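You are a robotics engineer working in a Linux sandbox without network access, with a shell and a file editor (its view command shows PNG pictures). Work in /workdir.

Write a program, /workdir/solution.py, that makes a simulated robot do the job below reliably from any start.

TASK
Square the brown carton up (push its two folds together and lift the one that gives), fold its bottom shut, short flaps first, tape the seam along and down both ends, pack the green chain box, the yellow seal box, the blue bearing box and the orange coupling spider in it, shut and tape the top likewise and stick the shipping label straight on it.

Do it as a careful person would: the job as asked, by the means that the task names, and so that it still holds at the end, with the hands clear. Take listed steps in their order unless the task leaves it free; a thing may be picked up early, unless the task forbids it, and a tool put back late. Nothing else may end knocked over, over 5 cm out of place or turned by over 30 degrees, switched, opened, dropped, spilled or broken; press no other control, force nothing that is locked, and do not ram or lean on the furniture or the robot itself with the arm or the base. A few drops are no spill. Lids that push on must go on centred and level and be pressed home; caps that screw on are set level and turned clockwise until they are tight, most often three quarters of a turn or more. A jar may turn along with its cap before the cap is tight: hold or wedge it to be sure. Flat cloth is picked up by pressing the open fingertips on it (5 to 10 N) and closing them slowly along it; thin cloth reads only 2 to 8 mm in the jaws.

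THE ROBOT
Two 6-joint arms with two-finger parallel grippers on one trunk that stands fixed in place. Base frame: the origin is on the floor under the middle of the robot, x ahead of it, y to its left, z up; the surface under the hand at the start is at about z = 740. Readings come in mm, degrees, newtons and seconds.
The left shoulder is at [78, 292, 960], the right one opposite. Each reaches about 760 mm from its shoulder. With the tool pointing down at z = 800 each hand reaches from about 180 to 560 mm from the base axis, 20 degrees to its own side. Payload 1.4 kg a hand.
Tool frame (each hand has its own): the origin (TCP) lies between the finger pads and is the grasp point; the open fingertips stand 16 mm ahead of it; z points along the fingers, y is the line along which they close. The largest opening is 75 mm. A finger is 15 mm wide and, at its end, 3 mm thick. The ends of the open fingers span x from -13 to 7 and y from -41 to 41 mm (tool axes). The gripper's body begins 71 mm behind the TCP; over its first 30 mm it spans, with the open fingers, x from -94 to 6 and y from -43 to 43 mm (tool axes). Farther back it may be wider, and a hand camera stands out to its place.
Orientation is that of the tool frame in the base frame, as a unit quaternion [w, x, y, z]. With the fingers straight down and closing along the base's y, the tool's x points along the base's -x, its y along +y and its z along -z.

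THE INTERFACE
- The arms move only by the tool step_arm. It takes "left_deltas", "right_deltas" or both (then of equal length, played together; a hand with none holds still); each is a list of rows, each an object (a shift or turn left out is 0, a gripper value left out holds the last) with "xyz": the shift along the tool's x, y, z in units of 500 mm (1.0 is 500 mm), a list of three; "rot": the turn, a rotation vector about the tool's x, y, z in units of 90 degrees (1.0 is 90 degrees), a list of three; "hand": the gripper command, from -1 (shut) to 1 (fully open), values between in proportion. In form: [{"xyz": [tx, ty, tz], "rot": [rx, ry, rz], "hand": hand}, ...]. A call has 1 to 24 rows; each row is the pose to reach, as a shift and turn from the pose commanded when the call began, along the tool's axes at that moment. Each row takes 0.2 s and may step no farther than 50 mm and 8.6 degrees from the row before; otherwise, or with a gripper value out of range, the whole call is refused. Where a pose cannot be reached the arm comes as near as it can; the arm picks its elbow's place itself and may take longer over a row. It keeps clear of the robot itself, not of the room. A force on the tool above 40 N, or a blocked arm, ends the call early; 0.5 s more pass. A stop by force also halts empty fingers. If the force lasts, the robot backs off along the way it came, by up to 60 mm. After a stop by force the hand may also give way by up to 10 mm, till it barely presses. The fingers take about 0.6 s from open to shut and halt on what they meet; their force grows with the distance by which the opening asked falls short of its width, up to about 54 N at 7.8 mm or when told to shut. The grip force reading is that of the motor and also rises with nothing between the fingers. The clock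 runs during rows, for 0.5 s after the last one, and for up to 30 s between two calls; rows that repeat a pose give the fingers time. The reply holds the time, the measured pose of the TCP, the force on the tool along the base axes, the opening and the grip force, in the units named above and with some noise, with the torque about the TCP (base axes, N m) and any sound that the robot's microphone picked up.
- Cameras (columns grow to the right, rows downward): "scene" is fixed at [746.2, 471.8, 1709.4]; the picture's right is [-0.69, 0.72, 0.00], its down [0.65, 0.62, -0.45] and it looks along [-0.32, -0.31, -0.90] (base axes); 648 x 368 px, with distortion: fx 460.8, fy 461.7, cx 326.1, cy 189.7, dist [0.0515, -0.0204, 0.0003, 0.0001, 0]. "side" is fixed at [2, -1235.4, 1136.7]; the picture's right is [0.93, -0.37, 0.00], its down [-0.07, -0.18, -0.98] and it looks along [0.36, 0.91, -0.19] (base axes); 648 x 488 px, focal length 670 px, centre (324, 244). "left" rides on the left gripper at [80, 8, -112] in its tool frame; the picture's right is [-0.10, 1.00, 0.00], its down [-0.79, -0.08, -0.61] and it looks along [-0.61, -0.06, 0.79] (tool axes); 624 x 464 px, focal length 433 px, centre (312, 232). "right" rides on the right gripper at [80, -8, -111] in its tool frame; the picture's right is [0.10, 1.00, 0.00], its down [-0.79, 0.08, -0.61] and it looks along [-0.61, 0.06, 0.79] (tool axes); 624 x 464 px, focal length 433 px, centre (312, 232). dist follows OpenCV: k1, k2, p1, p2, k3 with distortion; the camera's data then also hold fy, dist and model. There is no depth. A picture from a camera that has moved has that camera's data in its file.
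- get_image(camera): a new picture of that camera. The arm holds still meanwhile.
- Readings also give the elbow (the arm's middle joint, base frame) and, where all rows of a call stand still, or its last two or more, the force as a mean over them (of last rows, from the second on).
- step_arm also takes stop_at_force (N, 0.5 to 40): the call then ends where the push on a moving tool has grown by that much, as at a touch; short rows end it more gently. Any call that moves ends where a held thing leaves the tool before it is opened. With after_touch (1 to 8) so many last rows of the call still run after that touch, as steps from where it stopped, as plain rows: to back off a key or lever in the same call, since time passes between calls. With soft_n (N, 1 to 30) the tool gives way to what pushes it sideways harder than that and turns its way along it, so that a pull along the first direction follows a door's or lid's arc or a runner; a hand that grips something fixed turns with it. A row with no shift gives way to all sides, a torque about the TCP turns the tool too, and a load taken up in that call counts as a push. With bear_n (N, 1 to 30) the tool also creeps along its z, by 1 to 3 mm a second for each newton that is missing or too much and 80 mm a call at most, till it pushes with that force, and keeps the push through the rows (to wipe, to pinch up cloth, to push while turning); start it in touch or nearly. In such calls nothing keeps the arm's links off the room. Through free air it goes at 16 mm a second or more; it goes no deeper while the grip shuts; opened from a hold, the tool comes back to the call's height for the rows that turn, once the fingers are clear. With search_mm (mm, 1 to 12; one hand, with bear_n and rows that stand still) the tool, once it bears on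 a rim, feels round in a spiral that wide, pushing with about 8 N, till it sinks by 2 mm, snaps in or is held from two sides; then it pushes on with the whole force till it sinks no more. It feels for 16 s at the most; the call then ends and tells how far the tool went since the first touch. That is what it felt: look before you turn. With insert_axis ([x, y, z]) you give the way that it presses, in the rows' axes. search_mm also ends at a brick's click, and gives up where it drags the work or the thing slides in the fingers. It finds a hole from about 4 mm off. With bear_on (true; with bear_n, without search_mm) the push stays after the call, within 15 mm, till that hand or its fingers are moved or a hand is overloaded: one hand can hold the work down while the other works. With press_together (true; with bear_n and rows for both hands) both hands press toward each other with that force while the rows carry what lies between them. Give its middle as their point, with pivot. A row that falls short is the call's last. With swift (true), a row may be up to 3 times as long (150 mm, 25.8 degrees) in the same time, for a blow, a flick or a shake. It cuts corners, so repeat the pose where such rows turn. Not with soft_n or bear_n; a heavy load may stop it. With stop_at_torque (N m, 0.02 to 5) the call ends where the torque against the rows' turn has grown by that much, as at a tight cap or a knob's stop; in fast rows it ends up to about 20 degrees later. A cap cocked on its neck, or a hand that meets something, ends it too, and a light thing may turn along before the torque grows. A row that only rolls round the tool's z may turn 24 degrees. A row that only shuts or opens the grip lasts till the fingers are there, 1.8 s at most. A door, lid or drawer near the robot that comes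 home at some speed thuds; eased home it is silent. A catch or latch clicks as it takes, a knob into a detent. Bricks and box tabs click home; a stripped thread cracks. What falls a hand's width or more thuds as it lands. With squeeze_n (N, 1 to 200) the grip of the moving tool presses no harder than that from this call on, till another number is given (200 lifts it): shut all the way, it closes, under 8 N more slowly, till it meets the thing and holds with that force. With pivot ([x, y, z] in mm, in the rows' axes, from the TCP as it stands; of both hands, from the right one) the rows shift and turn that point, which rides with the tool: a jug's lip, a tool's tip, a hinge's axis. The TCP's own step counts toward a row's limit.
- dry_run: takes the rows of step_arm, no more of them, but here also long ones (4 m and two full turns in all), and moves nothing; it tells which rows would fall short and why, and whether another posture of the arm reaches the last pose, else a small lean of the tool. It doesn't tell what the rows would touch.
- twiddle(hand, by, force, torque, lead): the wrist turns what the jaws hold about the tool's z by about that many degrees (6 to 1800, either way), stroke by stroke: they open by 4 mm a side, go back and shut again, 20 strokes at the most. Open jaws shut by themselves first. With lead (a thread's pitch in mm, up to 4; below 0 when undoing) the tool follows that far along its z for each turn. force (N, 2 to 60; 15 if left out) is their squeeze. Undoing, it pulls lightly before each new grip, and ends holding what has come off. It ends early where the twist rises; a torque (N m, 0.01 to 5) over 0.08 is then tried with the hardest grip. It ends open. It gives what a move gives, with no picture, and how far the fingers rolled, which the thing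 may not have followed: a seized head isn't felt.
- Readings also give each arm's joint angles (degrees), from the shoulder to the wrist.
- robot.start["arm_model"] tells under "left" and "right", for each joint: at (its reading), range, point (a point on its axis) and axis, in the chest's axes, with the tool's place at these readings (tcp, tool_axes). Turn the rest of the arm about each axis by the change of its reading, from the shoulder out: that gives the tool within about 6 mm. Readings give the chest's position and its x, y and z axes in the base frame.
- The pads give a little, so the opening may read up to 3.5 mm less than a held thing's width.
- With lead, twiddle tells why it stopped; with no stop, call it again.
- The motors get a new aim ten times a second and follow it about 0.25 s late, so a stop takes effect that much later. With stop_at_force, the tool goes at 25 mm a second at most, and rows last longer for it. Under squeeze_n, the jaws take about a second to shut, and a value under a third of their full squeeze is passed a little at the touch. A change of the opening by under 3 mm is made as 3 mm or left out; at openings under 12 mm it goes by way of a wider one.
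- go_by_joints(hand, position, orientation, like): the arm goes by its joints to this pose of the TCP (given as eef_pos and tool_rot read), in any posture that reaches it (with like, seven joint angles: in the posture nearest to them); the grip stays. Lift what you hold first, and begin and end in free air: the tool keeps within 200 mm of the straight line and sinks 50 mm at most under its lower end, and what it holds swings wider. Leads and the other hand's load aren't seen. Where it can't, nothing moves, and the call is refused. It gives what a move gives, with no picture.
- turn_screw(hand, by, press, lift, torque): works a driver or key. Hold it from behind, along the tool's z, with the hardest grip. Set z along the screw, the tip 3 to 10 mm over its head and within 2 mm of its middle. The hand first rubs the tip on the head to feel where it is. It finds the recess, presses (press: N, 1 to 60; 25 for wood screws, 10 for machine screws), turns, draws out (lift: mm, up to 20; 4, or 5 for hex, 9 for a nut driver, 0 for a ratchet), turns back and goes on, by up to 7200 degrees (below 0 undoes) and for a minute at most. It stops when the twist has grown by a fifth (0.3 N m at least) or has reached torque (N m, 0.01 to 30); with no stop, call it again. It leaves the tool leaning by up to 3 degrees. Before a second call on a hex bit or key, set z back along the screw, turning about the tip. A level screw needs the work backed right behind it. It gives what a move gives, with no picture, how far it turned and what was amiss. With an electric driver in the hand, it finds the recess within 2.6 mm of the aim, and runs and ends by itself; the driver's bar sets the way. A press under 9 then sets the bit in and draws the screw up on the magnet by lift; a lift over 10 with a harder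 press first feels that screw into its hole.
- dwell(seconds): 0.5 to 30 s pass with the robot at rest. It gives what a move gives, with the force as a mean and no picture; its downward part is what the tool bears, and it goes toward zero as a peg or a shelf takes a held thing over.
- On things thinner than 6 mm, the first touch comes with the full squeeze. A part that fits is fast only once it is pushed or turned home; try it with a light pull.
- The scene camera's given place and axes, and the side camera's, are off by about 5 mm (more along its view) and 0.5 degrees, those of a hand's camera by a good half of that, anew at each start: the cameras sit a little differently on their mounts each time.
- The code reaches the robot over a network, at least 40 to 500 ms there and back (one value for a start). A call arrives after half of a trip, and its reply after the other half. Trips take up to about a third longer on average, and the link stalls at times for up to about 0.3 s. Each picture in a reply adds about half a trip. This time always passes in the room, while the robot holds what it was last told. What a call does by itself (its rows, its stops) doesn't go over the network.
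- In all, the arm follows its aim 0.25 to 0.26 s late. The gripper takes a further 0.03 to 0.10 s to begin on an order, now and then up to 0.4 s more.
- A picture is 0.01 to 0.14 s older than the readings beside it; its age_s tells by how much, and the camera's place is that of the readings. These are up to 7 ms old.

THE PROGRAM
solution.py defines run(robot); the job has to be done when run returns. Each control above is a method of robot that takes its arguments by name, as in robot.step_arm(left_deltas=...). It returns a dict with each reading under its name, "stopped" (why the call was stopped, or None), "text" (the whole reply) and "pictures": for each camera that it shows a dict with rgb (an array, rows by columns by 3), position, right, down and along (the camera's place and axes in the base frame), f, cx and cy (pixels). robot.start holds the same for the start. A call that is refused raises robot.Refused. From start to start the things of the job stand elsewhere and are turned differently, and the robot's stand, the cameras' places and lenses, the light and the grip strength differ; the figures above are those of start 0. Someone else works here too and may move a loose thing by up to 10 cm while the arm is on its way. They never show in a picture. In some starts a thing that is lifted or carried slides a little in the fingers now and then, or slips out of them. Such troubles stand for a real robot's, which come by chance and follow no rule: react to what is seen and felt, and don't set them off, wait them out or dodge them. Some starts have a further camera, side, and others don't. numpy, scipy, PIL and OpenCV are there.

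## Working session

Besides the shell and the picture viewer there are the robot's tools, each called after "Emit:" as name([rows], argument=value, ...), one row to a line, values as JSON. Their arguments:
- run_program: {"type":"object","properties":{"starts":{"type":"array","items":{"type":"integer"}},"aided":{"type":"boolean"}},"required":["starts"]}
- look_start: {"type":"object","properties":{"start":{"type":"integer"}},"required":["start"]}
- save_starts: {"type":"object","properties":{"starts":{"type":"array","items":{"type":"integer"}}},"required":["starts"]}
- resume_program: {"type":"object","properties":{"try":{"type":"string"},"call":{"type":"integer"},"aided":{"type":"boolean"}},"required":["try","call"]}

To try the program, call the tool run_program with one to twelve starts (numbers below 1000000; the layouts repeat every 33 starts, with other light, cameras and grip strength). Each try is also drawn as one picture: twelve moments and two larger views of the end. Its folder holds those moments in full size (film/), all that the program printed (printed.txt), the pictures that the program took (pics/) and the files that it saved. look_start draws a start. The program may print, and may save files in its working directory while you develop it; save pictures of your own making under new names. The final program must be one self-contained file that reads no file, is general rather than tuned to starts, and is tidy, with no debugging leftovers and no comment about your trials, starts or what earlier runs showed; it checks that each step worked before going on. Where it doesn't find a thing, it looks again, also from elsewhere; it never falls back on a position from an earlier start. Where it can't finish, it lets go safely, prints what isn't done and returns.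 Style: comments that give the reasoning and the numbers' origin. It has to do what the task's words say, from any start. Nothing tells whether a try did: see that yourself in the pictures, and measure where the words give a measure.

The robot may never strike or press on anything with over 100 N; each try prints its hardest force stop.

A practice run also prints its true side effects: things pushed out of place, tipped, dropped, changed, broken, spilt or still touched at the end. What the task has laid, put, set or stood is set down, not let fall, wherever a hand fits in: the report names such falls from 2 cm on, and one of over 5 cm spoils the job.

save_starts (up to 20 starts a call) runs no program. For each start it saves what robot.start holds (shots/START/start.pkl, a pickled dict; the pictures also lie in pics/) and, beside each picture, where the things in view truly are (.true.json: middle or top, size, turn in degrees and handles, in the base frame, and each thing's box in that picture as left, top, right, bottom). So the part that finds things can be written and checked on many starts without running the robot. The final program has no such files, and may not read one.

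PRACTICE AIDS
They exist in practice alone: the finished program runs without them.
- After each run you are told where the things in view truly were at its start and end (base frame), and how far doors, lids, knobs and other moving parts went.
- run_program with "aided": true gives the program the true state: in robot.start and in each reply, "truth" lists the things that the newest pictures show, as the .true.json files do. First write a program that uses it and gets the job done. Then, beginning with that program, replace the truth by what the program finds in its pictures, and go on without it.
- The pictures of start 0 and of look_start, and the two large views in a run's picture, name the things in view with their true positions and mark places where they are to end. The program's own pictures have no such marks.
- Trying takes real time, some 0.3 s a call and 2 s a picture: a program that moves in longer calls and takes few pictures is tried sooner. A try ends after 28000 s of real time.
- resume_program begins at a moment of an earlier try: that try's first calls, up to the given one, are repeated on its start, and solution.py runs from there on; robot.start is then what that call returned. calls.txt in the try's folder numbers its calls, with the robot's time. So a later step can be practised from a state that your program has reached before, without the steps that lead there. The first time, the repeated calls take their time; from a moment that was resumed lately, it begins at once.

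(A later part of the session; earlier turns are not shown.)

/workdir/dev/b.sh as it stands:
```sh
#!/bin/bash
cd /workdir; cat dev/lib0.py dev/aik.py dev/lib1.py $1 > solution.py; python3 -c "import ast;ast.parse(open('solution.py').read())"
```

```bash
cd /workdir && ls dev runs && cat dev/lib0.py dev/aik.py dev/lib1.py dev/e2.py
```

```text
dev:
aik.py
b.sh
cam.py
e1.py
e2.py
fitk.py
k.py
lib0.py
lib1.py
mont.py

runs:
003_start0
004_start0
005_start1
006_start1
007_start1
008_start1
009_start1
010_start1
011_start1
import numpy as np, math
from scipy.spatial.transform import Rotation as Rot
def V(*a): return np.array(a,float)
def unit(v): v=np.asarray(v,float); return v/np.linalg.norm(v)
def rot(axis,deg): return Rot.from_rotvec(unit(axis)*math.radians(deg)).as_matrix()
def q2R(q): return Rot.from_quat([q[1],q[2],q[3],q[0]]).as_matrix()
def R2q(R): q=Rot.from_matrix(R).as_quat(); return [float(q[3]),float(q[0]),float(q[1]),float(q[2])]
def rv(R): return np.degrees(Rot.from_matrix(R).as_rotvec())
def frame(z,x=None,y=None):
    z=unit(z)
    if x is not None:
        x=np.asarray(x,float); x=unit(x-z*(x@z)); y=np.cross(z,x)
    else:
        y=np.asarray(y,float); y=unit(y-z*(y@z)); x=np.cross(y,z)
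    return np.column_stack([x,y,z])
DOWN=frame([0,0,-1],x=[-1,0,0])
class Kin:
    def __init__(s,m,chest):
        k=[0,1,3,4,5,6]
        s.at=np.array(m['at'])[k]; s.rng=np.array(m['range'])[k]
        s.pt=np.array(m['point'])[k]+chest; s.ax=np.array([unit(m['axis'][i]) for i in k])
        s.tcp=np.array(m['tcp'])+chest; R=np.array(m['tool_axes']).T
        u,_,vt=np.linalg.svd(R); s.R0=u@vt
    def fk(s,q,full=False):
        R=np.eye(3); t=np.zeros(3); P=[];A=[]
        for i in range(6):
            P.append(R@s.pt[i]+t); A.append(R@s.ax[i])
            a=math.radians(q[i]-s.at[i]); x,y,z=s.ax[i]
            K=np.array([[0,-z,y],[z,0,-x],[-y,x,0]])
            Ri=np.eye(3)+math.sin(a)*K+(1-math.cos(a))*K@K
            t=t+R@(s.pt[i]-Ri@s.pt[i]); R=R@Ri
        p=R@s.tcp+t; Rt=R@s.R0
        return (p,Rt,np.array(P),np.array(A)) if full else (p,Rt)
    def ik(s,p,R,q0,it=60):
        q=np.array(q0,float)
        for _ in range(it):
            pc,Rc,P,A=s.fk(q,True)
            e=np.r_[p-pc,np.radians(rv(R@Rc.T))*150]
            if np.linalg.norm(e)<0.05: break
            J=np.vstack([np.cross(A,pc-P).T,A.T*150])
            d=np.degrees(np.linalg.solve(J.T@J+25*np.eye(6),J.T@e))
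            d*=min(1,25/max(1e-9,abs(d).max()))
            q=np.clip(q+d,s.rng[:,0],s.rng[:,1])
        pc,Rc=s.fk(q)
        return q,np.linalg.norm(p-pc),np.linalg.norm(rv(R@Rc.T))
class Bot:
    def __init__(s,robot):
        s.r=robot; s.last=robot.start; s.hist=[]
        s.cmd={h:(V(*s.last[h+'_eef_pos']),q2R(s.last[h+'_tool_rot'])) for h in('left','right')}
    def pose(s,h): return V(*s.last[h+'_eef_pos']),q2R(s.last[h+'_tool_rot'])
    def move(s,left=None,right=None,step=30,turn=7,hold=0,**kw):
        W={h:w for h,w in(('left',left),('right',right)) if w is not None}
        W={h:(w if isinstance(w,list) else [w]) for h,w in W.items()}
        rows={h:[] for h in W}; cur={h:s.cmd[h] for h in W}
        for i in range(len(next(iter(W.values())))):
            n=1; T={}
            for h in W:
                w=W[h][i]; p=cur[h][0] if w[0] is None else np.asarray(w[0],float); R=cur[h][1] if w[1] is None else w[1]
                T[h]=(p,R,w[2] if len(w)>2 else None)
                n=max(n,math.ceil(np.linalg.norm(p-cur[h][0])/step),math.ceil(np.linalg.norm(rv(cur[h][1].T@R))/turn))
            for h in W:
                p,R,g=T[h]; p0,R0=cur[h]; d=Rot.from_matrix(R0.T@R).as_rotvec()
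                for k in range(1,n+1): rows[h].append((p0+(p-p0)*k/n,R0@Rot.from_rotvec(d*k/n).as_matrix(),g))
                cur[h]=(p,R)
        for h in W: rows[h]+=[rows[h][-1]]*hold
        N=len(next(iter(rows.values())))
        for a in range(0,N,24):
            args={}
            for h in W:
                p0,R0=s.cmd[h]; L=[]
                for p,R,g in rows[h][a:a+24]:
                    r={'xyz':(R0.T@(p-p0)/500).tolist(),'rot':(rv(R0.T@R)/90).tolist()}
                    if g is not None: r['hand']=float(np.clip(g/37.5-1,-1,1))
                    L.append(r)
                args[h+'_deltas']=L
            s.last=s.r.step_arm(**args,**kw)
            s.hist.append(({h:(rows[h][min(a+23,N-1)][:2] if h in W else s.cmd[h]) for h in s.cmd},{k:v for k,v in s.last.items() if k not in('pictures',)}))
            far=[k for k in s.last if 'out of reach' in k]
            if far: s.P('  REACH',[(k[:5],s.last[k]) for k in far])
            if s.last['stopped'] or far:
                if s.last['stopped']: s.P('  STOP',s.last['stopped'])
                for h in W: s.cmd[h]=s.pose(h)
                return False
            for h in W: s.cmd[h]=rows[h][min(a+23,N-1)][:2]
        return True
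    def err(s,h):
        p,R=s.pose(h); return np.round(p-s.cmd[h][0],1),np.round(rv(R@s.cmd[h][1].T),1)
import numpy as np
RNG=np.array([[-148,173],[-88,118],[2,175],[-88,88],[2,178],[-118,118]],float)
def aik(h,p,R):
    """vectorised closed-form IK; returns q (...,6), margin (deg; negative = infeasible)"""
    p=np.asarray(p,float); sg=-1 if h=='left' else 1
    x,y,z=R[...,:,0],R[...,:,1],R[...,:,2]
    W=p-166.3*z-44*x-np.array([60,-300*sg,960])
    az=np.arctan2(W[...,1],W[...,0]); r=np.hypot(W[...,0],W[...,1])
    er=np.stack([np.cos(az),np.sin(az),az*0],-1); et=np.stack([-np.sin(az),np.cos(az),az*0],-1)
    zr=(z*er).sum(-1); zt=(z*et).sum(-1)
    yaw=np.arcsin(np.clip(zt,-1,1)); phi=np.arctan2(-z[...,2],zr)
    dn=-(er*np.sin(phi)[...,None]); dn[...,2]=-np.cos(phi)
    roll=np.arctan2(-(dn*y).sum(-1),(dn*x).sum(-1))
    a=r-20-74*np.cos(phi); b=W[...,2]+74*np.sin(phi)
    L1,L2=264,np.hypot(245,60); D=np.hypot(a,b); c=(D*D-L1*L1-L2*L2)/(2*L1*L2)
    e=np.arccos(np.clip(c,-1,1)); q2=np.arctan2(a,b)-np.arctan2(L2*np.sin(e),L1+L2*np.cos(e))
    q4=e+np.arctan2(60,245); q5=phi-q2-(q4-np.pi/2)
    q=np.degrees(np.stack([az*sg,q2,q4,q5,np.pi/2-yaw*sg,roll*sg],-1))
    m=np.minimum(q-RNG[:,0],RNG[:,1]-q).min(-1)
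    m=np.minimum(m,(L1+L2-D)*1.0)
    return q,m
def camT(h):
    sg=1 if h=='left' else -1
    return V(80,8*sg,-112),frame([-0.61,-0.06*sg,0.79],y=[-0.79,-0.08*sg,-0.61])
class Bot2(Bot):
    def __init__(s,robot):
        Bot.__init__(s,robot); s.K={h:Kin(robot.start['arm_model'][h],V(*robot.start['chest position'])) for h in('left','right')}
        s.log=open('log.txt','w')
    def q(s,h): return np.array(s.last[h+'_joint angles'])[[0,1,3,4,5,6]]
    def P(s,*a): print(*a,file=s.log,flush=True)
    def solve(s,h,p,R):
        az=math.degrees(math.atan2(p[1]-(300 if h=='left' else -300),p[0]-60))*(-1 if h=='left' else 1)
        best=None
        for q0 in ([az,40,90,30,90,0],[az,40,90,30,90,90],[az,40,90,30,90,-90]):
            q,e,a=s.K[h].ik(p,R,q0,40)
            if e<1 and a<1: return q
        return None
    def lookpose(s,h,cam,target,row=100):
        cp,Ct=camT(h); ray=Ct@unit([0,(row-232)/433,1]); d=unit(V(*target)-V(*cam)); best=None
        for a in range(0,360,15):
            R=rot(d,a)@frame(d,x=[0.3,0.1,1])@frame(ray,x=[1,0,0]).T
            p=V(*cam)-R@cp
            if p[2]<820: continue
            q=s.solve(h,p,R)
            if q is not None:
                m=np.min(np.minimum(q-s.K[h].rng[:,0],s.K[h].rng[:,1]-q))
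                if best is None or m>best[0]: best=(m,p,R,q)
        return best
    def jmove(s,h,q1,**kw):
        q0=s.q(h); n=max(1,int(abs(np.array(q1)-q0).max()/6)+1)
        s.cmd[h]=s.pose(h)
        return s.move(**{h:[s.K[h].fk(q0+(np.array(q1)-q0)*k/n) for k in range(1,n+1)]},step=48,turn=8.4,**kw)
    def look(s,h,cam,target,row=100):
        b=s.lookpose(h,cam,target,row)
        if b is None: s.P('no look',cam); return
        s.jmove(h,b[3]); s.P('look',cam,b[3].round(),s.err(h)); return s.r.get_image(camera=h)
    def ff(s,h,p,R,F,M=(0,0,0)):
        q,e,a=s.K[h].ik(p,R,s.q(h)); p1,R1,P,A=s.K[h].fk(q,True)
        if e>1: s.P('  ff unreachable',h,p,e,a)
        tau=np.cross(A,p-P)@np.asarray(F)/1000+A@np.asarray(M,float)
        return s.K[h].fk(q+np.degrees(tau/V(270,220,220,12.3,12.3,11)))
    def truth(s,cams=('scene',)):
        T={t['name']:t for t in s.last.get('truth',[])}
        for c in cams:
            r=s.r.get_image(camera=c)
            for t in r.get('truth',[]): T[t['name']]=t
        s.T=dict(getattr(s,'T',{}),**T); return s.T
    def rep(s,tag,cams=('scene',),hands=('left','right')):
        T=s.truth(cams); o=f"[{s.last['time_s']:.0f}s] {tag}:"
        c=T.get('brown carton')
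        if c: o+=f" C{[int(x) for x in c['centre']]} yaw{c['yaw']:.0f} tilt{c['tilt']}"
        for n,t in T.items():
            if 'now' in t and abs(t['now'])>0.6 and n[13:] not in('right wall','back wall'): o+=' '+''.join(w[0] for w in n.split()[2:])+f"={t['now']:.1f}"
        for h in hands:
            o+=f" | {h[0].upper()} e{s.err(h)[0].round().astype(int).tolist()} F{np.round(s.last[h+'_force']).astype(int).tolist()} g{s.last[h+'_grip_width']:.0f}"
        s.P(o.replace(', ',','))
np.set_printoptions(precision=1,suppress=True,linewidth=200)
def T0(robot,name):
    return [t for t in robot.start['truth'] if t['name']==name][0]
Z=V(0,0,1)
S=lambda t:math.sin(math.radians(t)); Co=lambda t:math.cos(math.radians(t))
def run(robot):
    import pickle
    b=Bot2(robot)
    try: main(robot,b)
    finally: pickle.dump((robot.start['arm_model'],b.hist),open('hist.pkl','wb'))
def gunframe(d,lam):
    xg=-Z*Co(lam)-d*S(lam); zg=np.cross(Z,d); return np.column_stack([xg,np.cross(zg,xg),zg])
def grasp(al): return frame([S(al),0,-Co(al)],x=[-Co(al),0,-S(al)])
def goto(b,h,p,R,g=None):
    q,m=aik(h,np.asarray(p,float),R)
    if m<0: b.P('  goto margin',h,m,q)
    q0=b.q(h); n=max(1,int(abs(q-q0).max()/5)+1); b.cmd[h]=b.pose(h)
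    return b.move(**{h:[b.K[h].fk(q0+(q-q0)*k/n)+(g,) for k in range(1,n)]+[(p,R,g)]},step=48,turn=8.4)
def main(robot,b):
    RL=frame([0,0,-1],x=[0,1,0])
    b.move(right=([400,-250,930],DOWN),left=([380,130,850],RL,40)); T=b.truth(('scene','right'))
    g=T['red tape gun']; b.P(g); G=rot(Z,g['yaw']); H=V(*g['handles'][0])
    al=45; Rt=grasp(al); grip=H+G@V(22,0,-5)    # handle middle is at gun x=-122
    b.move(left=([380,130,772],RL,75)); b.move(left=([380,130,760],RL,75),step=4); b.rep('hold',())
    R=G@Rt
    goto(b,'right',grip-R[:,2]*70,R,60); b.move(right=(grip,R,60),step=10,hold=2); b.rep('at gun',('right',))
    b.move(right=(None,None,0),hold=5); b.rep('shut',('right',))
    b.move(right=(grip+Z*100,None),step=10,hold=3); b.rep('lifted',('right','side')); b.P(b.last['right_force'],b.last['right_torque'],b.err('right'),b.T['red tape gun'])
    d=rot(Z,30)@V(1,0,0)
    def gp(s,z,lam,F=0):
        G=gunframe(d,lam); rl=V(380,-40,752+12+z)+d*s; p=rl+G@(V(-100,-24,-5)-V(108,-60,0)); com=rl+G@(V(0,-10,0)-V(108,-60,0))
        f1=-Z*F; f2=Z*4.1
        return b.ff('right',p,G@Rt,f1+f2,(np.cross(rl-p,f1)+np.cross(com-p,f2))/1000)
    b.move(right=(grip+Z*220+V(-30,0,0),None))
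    goto(b,'right',*gp(-50,100,-20)); b.rep('over',('right','side','scene'))
    def rep(t,c=()):
        b.rep(t,c,('right',)); b.P('     ',b.T['red tape gun']['foot_top_z'],b.last['right_torque'],b.last['text'].split('chest axes')[-1][60:], [k for k in b.last if 'sound' in k or 'hear' in k])
    for lam,F in((-20,12),(-38,8)):
        b.move(right=gp(-50,25,lam),step=15)
        b.move(right=gp(-50,0,lam,2),step=5,hold=2); rep('touch')
        b.move(right=gp(-50,-3,lam,F),step=5,hold=4); rep('press',('left','side'))
        b.move(right=gp(-10,-3,lam,F),step=5,hold=2); rep('roll',('left','side'))
        b.move(right=gp(20,-3,lam+15,F),step=5,hold=2); rep('roll')
        b.move(right=gp(30,25,lam+15,0),step=5,hold=2); rep('up',('left','side'))
```

```bash
cd /workdir && sed -i 's/d=rot(Z,30)/d=rot(Z,45)/' dev/e2.py && dev/b.sh dev/e2.py && cat dev/e1.py && cat dev/mont.py dev/cam.py && cat shots/1/pics/000_scene.true.json | head -c 5000
```

```text
def main(robot,b):
    b.truth()
    def tip(p,R,off=0): return p-R@V(0,off,16)
    tl,tr,zl,zr=45,45,2,7
    c=b.T['brown carton']; C=V(*c['centre']); C[2]=740
    ex=rot(Z,c['yaw'])@V(1,0,0); ey=np.cross(Z,ex)
    W=lambda x,y,z:C+ex*x+ey*y+Z*z
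    Rl=frame(ex*S(tl)-Z*Co(tl),x=-ey); Rr=frame(-ex*S(tr)-Z*Co(tr),x=-ey); g=0
    def go(xl,xr,zl,zr,F=0,**k):
        u=unit(W(xr,0,zr)-W(xl,0,zl))
        return b.move(left=b.ff('left',tip(W(xl,0,zl),Rl),Rl,F*u)+(g,),right=b.ff('right',tip(W(xr,0,zr),Rr),Rr,-F*u)+(g,),**k)
    lw=lambda:b.truth(())['brown carton left wall']['now']
    go(-122,272,80,80); go(-122,272,12,12); go(-118,268,zl,zr,step=5); go(-107,257,zl,zr,5,step=4); b.rep('touch',())
    go(-106,256,zl+15,zr+15,7,step=4); b.rep('lifted',('left','right'))
    for F in (10,13,16,19,22,25,27,29,31,33):
        ok=go(-106+F*.2,256-F*.2,zl+15,zr+15,F,hold=2,step=5)
        b.rep(f'F{F}',())
        if not ok or lw()>4: break
    b.truth(('right','left','side'))
    for th,F in ((15,18),(25,12),(40,6),(60,4),(80,3),(90,3),(100,3)):
        Rl=frame(ex*S(tl+th*.15)-Z*Co(tl+th*.15),x=-ey)
        go(-105,105+150*Co(th),zl+3,zr-3+150*S(th),F,step=10,hold=2); b.rep(f'th{th}',('right',))
    b.truth(('scene','left','side'))
    for th in (95,90,85,80,70,60):
        go(-105,105+150*Co(th),zl+3,zr-3+150*S(th),0,step=10,hold=2); b.rep(f'th{th}',())
    b.move(right=(b.cmd['right'][0]+ex*50,None),left=(b.cmd['left'][0]-ex*20,None),step=10,hold=2); b.rep('released',('scene','side'))
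    b.last=robot.dwell(seconds=5); b.rep('5s',())
    b.last=robot.dwell(seconds=25); b.rep('30s',())
import sys,glob
from PIL import Image,ImageDraw
# usage: mont.py cols scale files...
cols=int(sys.argv[1]); sc=float(sys.argv[2]); fs=sys.argv[3:]
ims=[]
for f in fs:
    crop=None
    if '@' in f: f,c=f.split('@'); crop=[int(x) for x in c.split(',')]
    for g in sorted(glob.glob(f)):
        im=Image.open(g).convert('RGB')
        if crop: im=im.crop(crop)
        im=im.resize((int(im.width*sc),int(im.height*sc)),Image.LANCZOS)
        ImageDraw.Draw(im).text((3,3),g.split('/')[-1][:-4],fill=(255,255,0)); ims.append(im)
w=max(i.width for i in ims);h=max(i.height for i in ims)
M=Image.new('RGB',(w*min(cols,len(ims)),h*((len(ims)+cols-1)//cols)))
for j,i in enumerate(ims): M.paste(i,(w*(j%cols),h*(j//cols)))
M.save('/tmp/m.png'); print(M.size)
import json,numpy as np,cv2
from PIL import Image
def load(f):
    f=f.replace('.png','').replace('.json','')
    c=json.load(open(f+'.json')); c={k:(np.array(v) if isinstance(v,list) else v) for k,v in c.items()}
    c['rgb']=np.array(Image.open(f+'.png').convert('RGB')); return c
def proj(c,P):
    d=np.asarray(P,float)-c['position']; z=d@c['along']; x=d@c['right']/z; y=d@c['down']/z
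    if 'dist' in c:
        k1,k2,p1,p2,k3=c['dist']; r=x*x+y*y; g=1+k1*r+k2*r*r+k3*r**3
        x,y=x*g+2*p1*x*y+p2*(r+2*x*x),y*g+p1*(r+2*y*y)+2*p2*x*y
    return np.stack([c['cx']+c['f']*x,c['cy']+c.get('fy',c['f'])*y],-1)
def ray(c,u,v):
    return c['along']+c['right']*(u-c['cx'])/c['f']+c['down']*(v-c['cy'])/c.get('fy',c['f'])
def atz(c,u,v,z):
    r=ray(c,u,v); return c['position']+r*(z-c['position'][2])/r[2]
def ortho(c,z,x0,x1,y0,y1,s=2,grid=50):
    X,Y=np.meshgrid(np.arange(x0,x1,1/s),np.arange(y1,y0,-1/s))
    uv=proj(c,np.stack([X,Y,X*0+z],-1)).astype(np.float32)
    im=cv2.remap(c['rgb'],uv[...,0]-.5,uv[...,1]-.5,cv2.INTER_CUBIC)
    if grid:
        for x in range(-(-x0//grid)*grid,x1,grid): im[::4,int((x-x0)*s)]=(0,255,255); cv2.putText(im,str(x),(int((x-x0)*s)+2,10),0,.35,(255,255,0))
        for y in range(y0//grid*grid+grid,y1+1,grid): im[int((y1-y)*s),::4]=(0,255,255); cv2.putText(im,str(y),(2,int((y1-y)*s)+10),0,.35,(255,255,0))
    return im
{"time_s": 0.0, "things": [{"name": "brown carton", "centre": [352.0, 144.0, 742.0], "size": [210.0, 101.0, 4.0], "yaw": -84.0, "tilt": 0, "foot_top_z": [740.0, 743.0], "box": [292, 195, 369, 232]}, {"name": "green chain box", "centre": [525.0, 297.0, 752.0], "size": [100.0, 50.0, 24.0], "yaw": -163.0, "tilt": 0, "foot_top_z": [740.0, 764.0], "box": [292, 255, 336, 309]}, {"name": "brown carton inside", "top": [307.0, 140.0, 818.0], "size": [198.0, 138.0], "yaw": -84.0}, {"name": "yellow seal box", "centre": [315.0, 507.0, 755.0], "size": [88.0, 48.0, 30.0], "yaw": 119.0, "tilt": 0, "foot_top_z": [740.0, 770.0], "box": [432, 262, 480, 300]}, {"name": "blue bearing box", "centre": [373.0, 340.0, 750.0], "size": [55.0, 55.0, 20.0], "yaw": 1.0, "tilt": 0, "foot_top_z": [740.0, 760.0], "box": [359, 231, 395, 266]}, {"name":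 "orange coupling spider", "centre": [498.0, 421.0, 749.0], "size": [54.0, 52.0, 18.0], "yaw": 128.0, "tilt": 0, "foot_top_z": [740.0, 758.0], "box": [353, 300, 380, 328]}, {"name": "shipping label", "centre": [388.0, -412.0, 815.0], "size": [76.0, 114.0, 0.0], "yaw": -95.0, "tilt": 0, "foot_top_z": [814.0, 816.0], "box": [141, 49, 192, 83]}, {"name": "brown carton back bottom flap", "centre": [278.0, -14.0, 751.0], "handles": [[251.0, -50.0, 751.0]], "moves": "turns", "axis": [0.1, -1.0, 0.0], "pivot": [316.0, -10.0, 751.0], "now": 0.0, "shut_open": [90.0, 0.0], "box": [260, 111, 338, 167]}, {"name": "brown carton right bottom flap", "centre": [285.0, -43.0, 744.0], "handles": [[253.0, -22.0, 744.0]], "moves": "turns", "axis": [-0.1, 0.99, -0.03], "pivot": [323.0, -40.0, 744.0], "now": -0.0, "shut_open": [90.0, 0.0]}, {"name": "brown carton back wall", "centre": [366.0, -5.0, 751.0], "moves": "turns", "axis": [-1.0, -0.1, 0.0], "pivot": [376.0, -110.0, 749.0], "now": 178.0, "shut_open": [90.0, 0.0], "box": [231, 127, 321, 195]}, {"name": "brown carton front bottom flap", "centre": [263.0, 136.0, 742.0], "handles": [[230.0, 166.0, 742.0]], "moves": "turns", "axis": [-0.1, 1.0, 0.0], "pivot": [301.0, 139.0, 742.0], "now": 0.0, "shut_open": [90.0, 0.0], "box": [320, 151, 385, 201]}, {"name": "brown carton right wall", "centre": [369.0, -35.0, 744.0], "moves": "turns", "axis": [-1.0, -0.1, 0.0], "pivot": [362.0, 40.0, 743.0], "now": 2.0, "shut_open": [90.0, 0.0]}, {"name": "brown carton left bottom flap", "centre": [264.0, 166.0, 748.0], "handles": [[237.0, 139.0, 749.0]], "moves": "turns", "axis": [0.1, -0.99, 0.03], "pivot": [302.0, 170.0, 748.0], "now": 0.0, "shut_open": [90.0, 0.0], "box": [321, 151, 385, 202]}, {"name": "brown carton left wall", "centre": [349.0, 174.0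, 748.0], "moves": "turns", "axis": [-1.0, -0.1, 0.0], "pivot": [356.0, 99.0, 749.0], "now": 2.0, "shut_open": [90.0, 0.0], "box": [294, 169, 368, 230]}, {"name": "brown carton back top flap", "centre": [455.0, 4.0, 751.0], "handles": [[484.0, 7.0, 751.0]], "moves": "turns", "axis": [-0.1, 1.0, 0.0], "pivot": [417.0, 0.0, 751.0], "now": 0.0, "shut_open": [90.0, 0.0], "box": [210, 151, 292, 215]}, {"name": "brown carton right top flap", "centre": [454.0, -27.0, 744.0], "handles": [[483.0, -24.0, 744.0]], "moves": "turns", "axis": [0.1, -0.99, 0.03], "pivot": [416.0, -30.0, 744.0], "now": -0.0, "shut_open": [90.0, 0.0]}]}
```

Emit:
run_program(starts=[1], aided=true)

```text
start 1: the program crashed; ended at 4 s after 3 calls; force stops 0; side effects: none; picture: runs/012_start1/film.png
truly, at the start (base frame, mm): brown carton middle [352.0, 144.0, 742.0], turned -84.0 degrees; green chain box middle [525.0, 297.0, 752.0], turned -163.0 degrees; brown carton inside top [307.0, 140.0, 818.0], turned -84.0 degrees; yellow seal box middle [315.0, 507.0, 755.0], turned 119.0 degrees; blue bearing box middle [373.0, 340.0, 750.0], turned 1.0 degrees; orange coupling spider middle [498.0, 421.0, 749.0], turned 128.0 degrees; shipping label middle [388.0, -412.0, 815.0], turned -95.0 degrees; brown carton back bottom flap middle [278.0, -14.0, 751.0], turned to 0.0 degrees (shut 90.0, open 0.0); brown carton right bottom flap middle [285.0, -43.0, 744.0], turned to -0.0 degrees (shut 90.0, open 0.0); brown carton back wall middle [366.0, -5.0, 751.0], turned to 178.0 degrees (shut 90.0, open 0.0); brown carton front bottom flap middle [263.0, 136.0, 742.0], turned to 0.0 degrees (shut 90.0, open 0.0); brown carton right wall middle [369.0, -35.0, 744.0],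 turned to 2.0 degrees (shut 90.0, open 0.0); brown carton left bottom flap middle [264.0, 166.0, 748.0], turned to 0.0 degrees (shut 90.0, open 0.0); brown carton left wall middle [349.0, 174.0, 748.0], turned to 2.0 degrees (shut 90.0, open 0.0); brown carton back top flap middle [455.0, 4.0, 751.0], turned to 0.0 degrees (shut 90.0, open 0.0); brown carton right top flap middle [454.0, -27.0, 744.0], turned to -0.0 degrees (shut 90.0, open 0.0)
truly, at the end (base frame, mm): brown carton middle [352.0, 144.0, 742.0], turned -84.0 degrees; green chain box middle [525.0, 297.0, 752.0], turned -163.0 degrees; brown carton inside top [307.0, 140.0, 818.0], turned -84.0 degrees; yellow seal box middle [315.0, 507.0, 755.0], turned 119.0 degrees; blue bearing box middle [373.0, 340.0, 750.0], turned 1.0 degrees; orange coupling spider middle [498.0, 421.0, 749.0], turned 128.0 degrees; shipping label middle [388.0, -412.0, 815.0], turned -95.0 degrees; brown carton left wall middle [349.0, 174.0, 748.0], turned to 2.0 degrees (shut 90.0, open 0.0); brown carton left top flap middle [433.0, 182.0, 748.0], turned to 0.0 degrees (shut 90.0, open 0.0); brown carton front top flap middle [440.0, 153.0, 742.0], turned to 0.0 degrees (shut 90.0, open 0.0); brown carton left bottom flap middle [264.0, 166.0, 748.0], turned to 0.0 degrees (shut 90.0, open 0.0); brown carton front bottom flap middle [263.0, 136.0, 742.0], turned to 0.0 degrees (shut 90.0, open 0.0); brown carton back wall middle [366.0, -5.0, 751.0], turned to 178.0 degrees (shut 90.0, open 0.0); brown carton back top flap middle [455.0, 4.0, 751.0], turned to 0.0 degrees (shut 90.0, open 0.0); brown carton right wall middle [369.0, -35.0, 744.0], turned to 2.0 degrees (shut 90.0, open 0.0); brown carton right top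 flap middle [454.0, -27.0, 744.0], turned to -0.0 degrees (shut 90.0, open 0.0)
truly, parts that move: brown carton back bottom flap turns from 90 (shut) to 0 (open) degrees: 0 at the start, 0 to 0 on the way, 0 at the end; brown carton right bottom flap turns from 90 (shut) to 0 (open) degrees: -0 at the start, -0 to -0 on the way, -0 at the end; brown carton back wall turns from 90 (shut) to 0 (open) degrees: 178 at the start, 178 to 178 on the way, 178 at the end; brown carton front bottom flap turns from 90 (shut) to 0 (open) degrees: 0 at the start, 0 to 0 on the way, 0 at the end; brown carton right wall turns from 90 (shut) to 0 (open) degrees: 2 at the start, 2 to 2 on the way, 2 at the end; brown carton left bottom flap turns from 90 (shut) to 0 (open) degrees: 0 at the start, 0 to 0 on the way, 0 at the end; brown carton left wall turns from 90 (shut) to 0 (open) degrees: 2 at the start, 2 to 2 on the way, 2 at the end; brown carton back top flap turns from 90 (shut) to 0 (open) degrees: 0 at the start, 0 to 0 on the way, 0 at the end
Traceback (most recent call last):
  File "solution.py", line 172, in run
    try: main(robot,b)
         ~~~~^^^^^^^^^
  File "solution.py", line 185, in main
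    g=T['red tape gun']; b.P(g); G=rot(Z,g['yaw']); H=V(*g['handles'][0])
      ~^^^^^^^^^^^^^^^^
KeyError: 'red tape gun'
```

```bash
cd /workdir && cat runs/012_start1/calls.txt | cut -c1-300; cat runs/012_start1/log.txt; head -c 1500 runs/011_start1/log.txt; head -5 runs/011_start1/calls.txt | cut -c1-300; python3 dev/mont.py 2 1 'runs/012_start1/pics/*.png'
```

```text
1 3.2 s step_arm
2 3.4 s get_image
3 3.5 s get_image
{'name': 'red tape gun', 'centre': [499.0, -207.0, 769.0], 'size': [307.0, 125.0, 58.0], 'yaw': 9.0, 'tilt': 0, 'foot_top_z': [740.0, 798.0], 'handles': [[409.0, -239.0, 769.0]]}
[6s] hold: C[352,144,742] yaw-84 tilt0 lw=2.0 | L e[-1,0,6] F[1,1,15] g40 | R e[-2,-2,-1] F[-2,-1,0] g75
[12s] at gun: C[352,144,742] yaw-84 tilt0 lw=2.0 | L e[-1,0,6] F[2,2,14] g40 | R e[0,4,1] F[-2,0,1] g60
[15s] shut: C[351,144,742] yaw-84 tilt0 lw=2.0 | L e[-1,0,6] F[1,1,15] g40 | R e[1,4,1] F[-2,0,1] g22
[18s] lifted: C[351,144,742] yaw-84 tilt0 lw=2.0 | L e[-1,0,6] F[0,1,16] g40 | R e[-14,-1,-12] F[0,0,-6] g22
[-0.1, -0.5, -5.8] [-0.13, 0.36, 0.01] (array([-13.7,  -0.9, -12. ]), array([-0.9,  4.4,  0.4])) {'name': 'red tape gun', 'centre': [483.0, -209.0, 849.0], 'size': [307.0, 125.0, 58.0], 'yaw': 8.0, 'tilt': 4, 'foot_top_z': [808.0, 890.0], 'handles': [[392.0, -239.0, 856.0]]}
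[24s] over: C[351,144,742] yaw-84 tilt0 lw=2.0 | L e[-1,0,6] F[2,2,15] g40 | R e[5,-5,8] F[1,0,-4] g22
(array([ 5.3, -4.6,  8.3]), array([-2.2, -3.1, -1.6])) {'name': 'red tape gun', 'centre': [445.0, 0.0, 1014.0], 'size': [307.0, 125.0, 58.0], 'yaw': 21.0, 'tilt': 89, 'foot_top_z': [848.0, 1180.0], 'handles': [[399.0, -18.0, 1095.0]]}
[27s] z50: C[351,144,742] yaw-84 tilt0 lw=2.0 | L e[-1,0,6] F[1,2,15] g40 | R e[9,-3,8] F[0,-1,-3] g22
      [798.0, 1130.0] [-0.09, 0.23, -0.01]
[29s] z30: C[351,144,742] yaw-84 tilt0 lw=2.0 | L e[-1,0,6] F[1,1,15] g40 | R e[11,-2,9] F[0,0,-3] g22
      [778.0, 1110.0] [-0.11, 0.21, 0.1 2.8 s step_arm
2 2.9 s get_image
3 3.1 s get_image
4 4.4 s step_arm
5 5.6 s step_arm
(1296, 1464)
```

View /tmp/m.png

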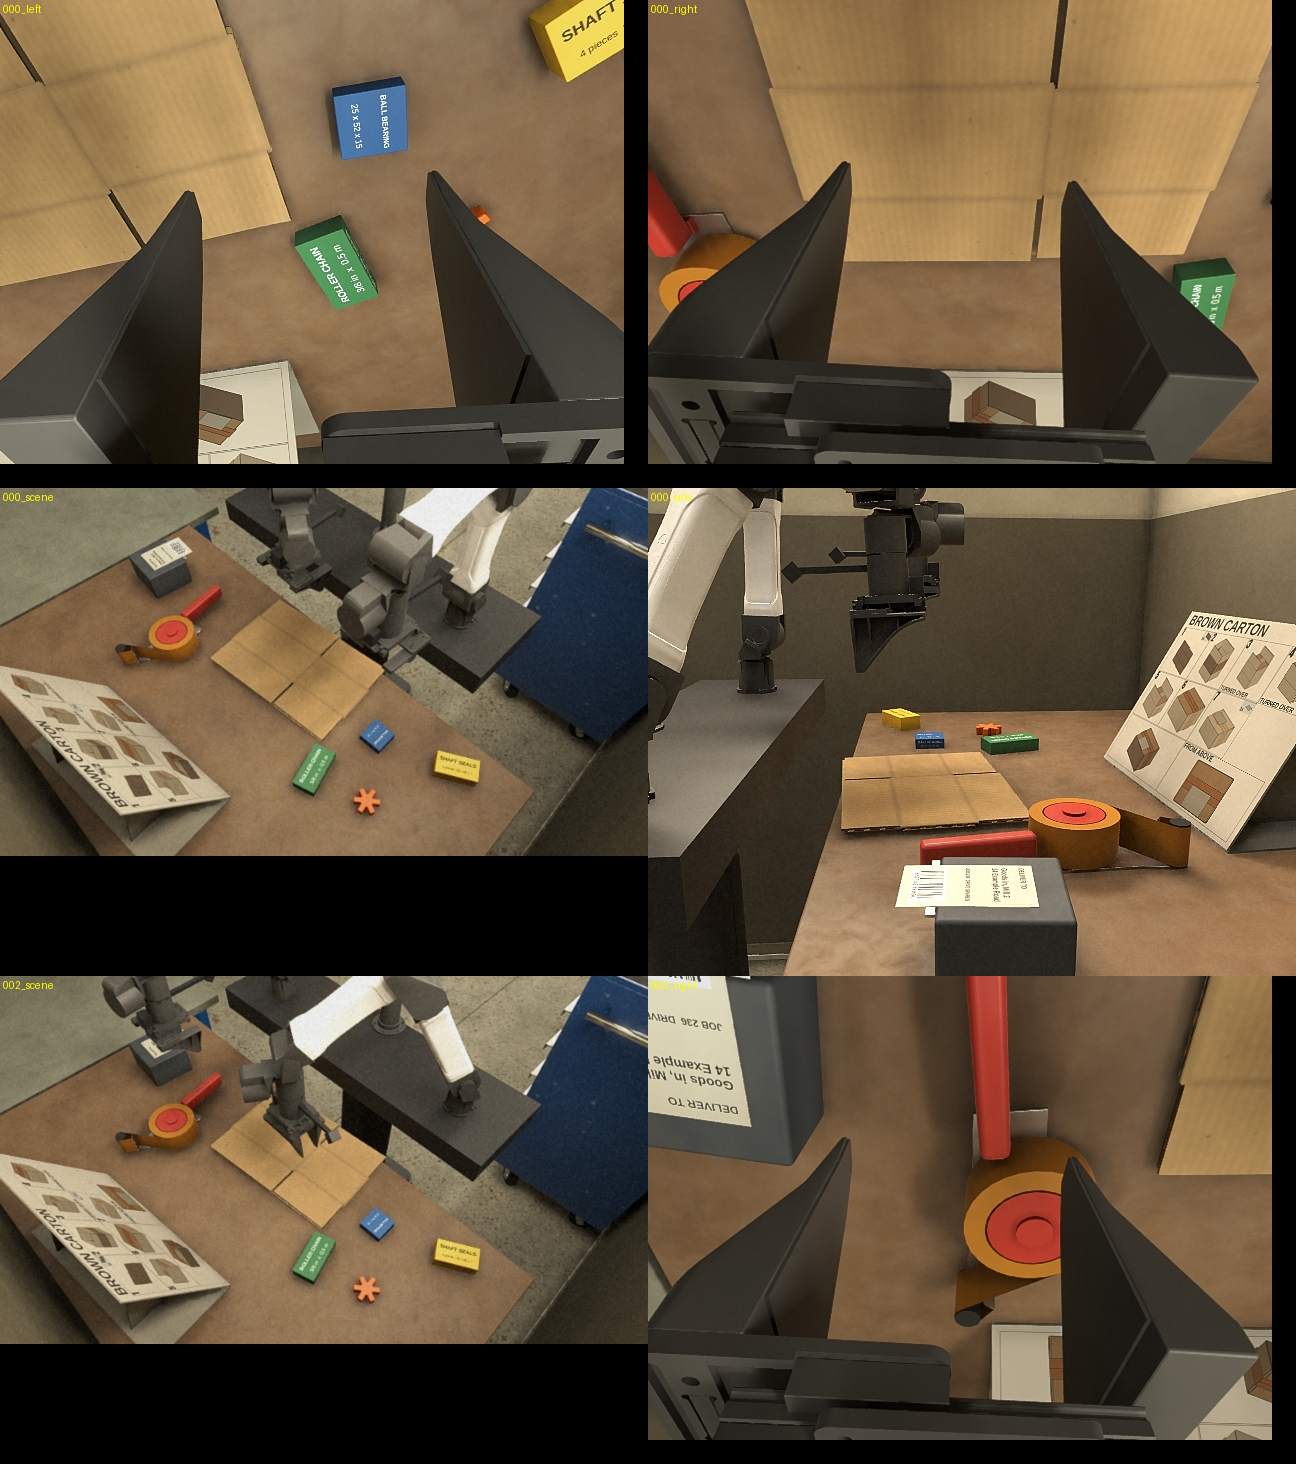

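```bash
cd /workdir && python3 - <<'E'
s=open('dev/e2.py').read()
s=s.replace("g=T['red tape gun'];","g={'name': 'red tape gun', 'centre': [499.0, -207.0, 769.0], 'yaw': 9.0, 'foot_top_z': [740.0, 798.0], 'handles': [[409.0, -239.0, 769.0]]}; b.T.setdefault('red tape gun',g);")
open('dev/e2.py','w').write(s)
E
dev/b.sh dev/e2.py
```

```text
(no output)
```

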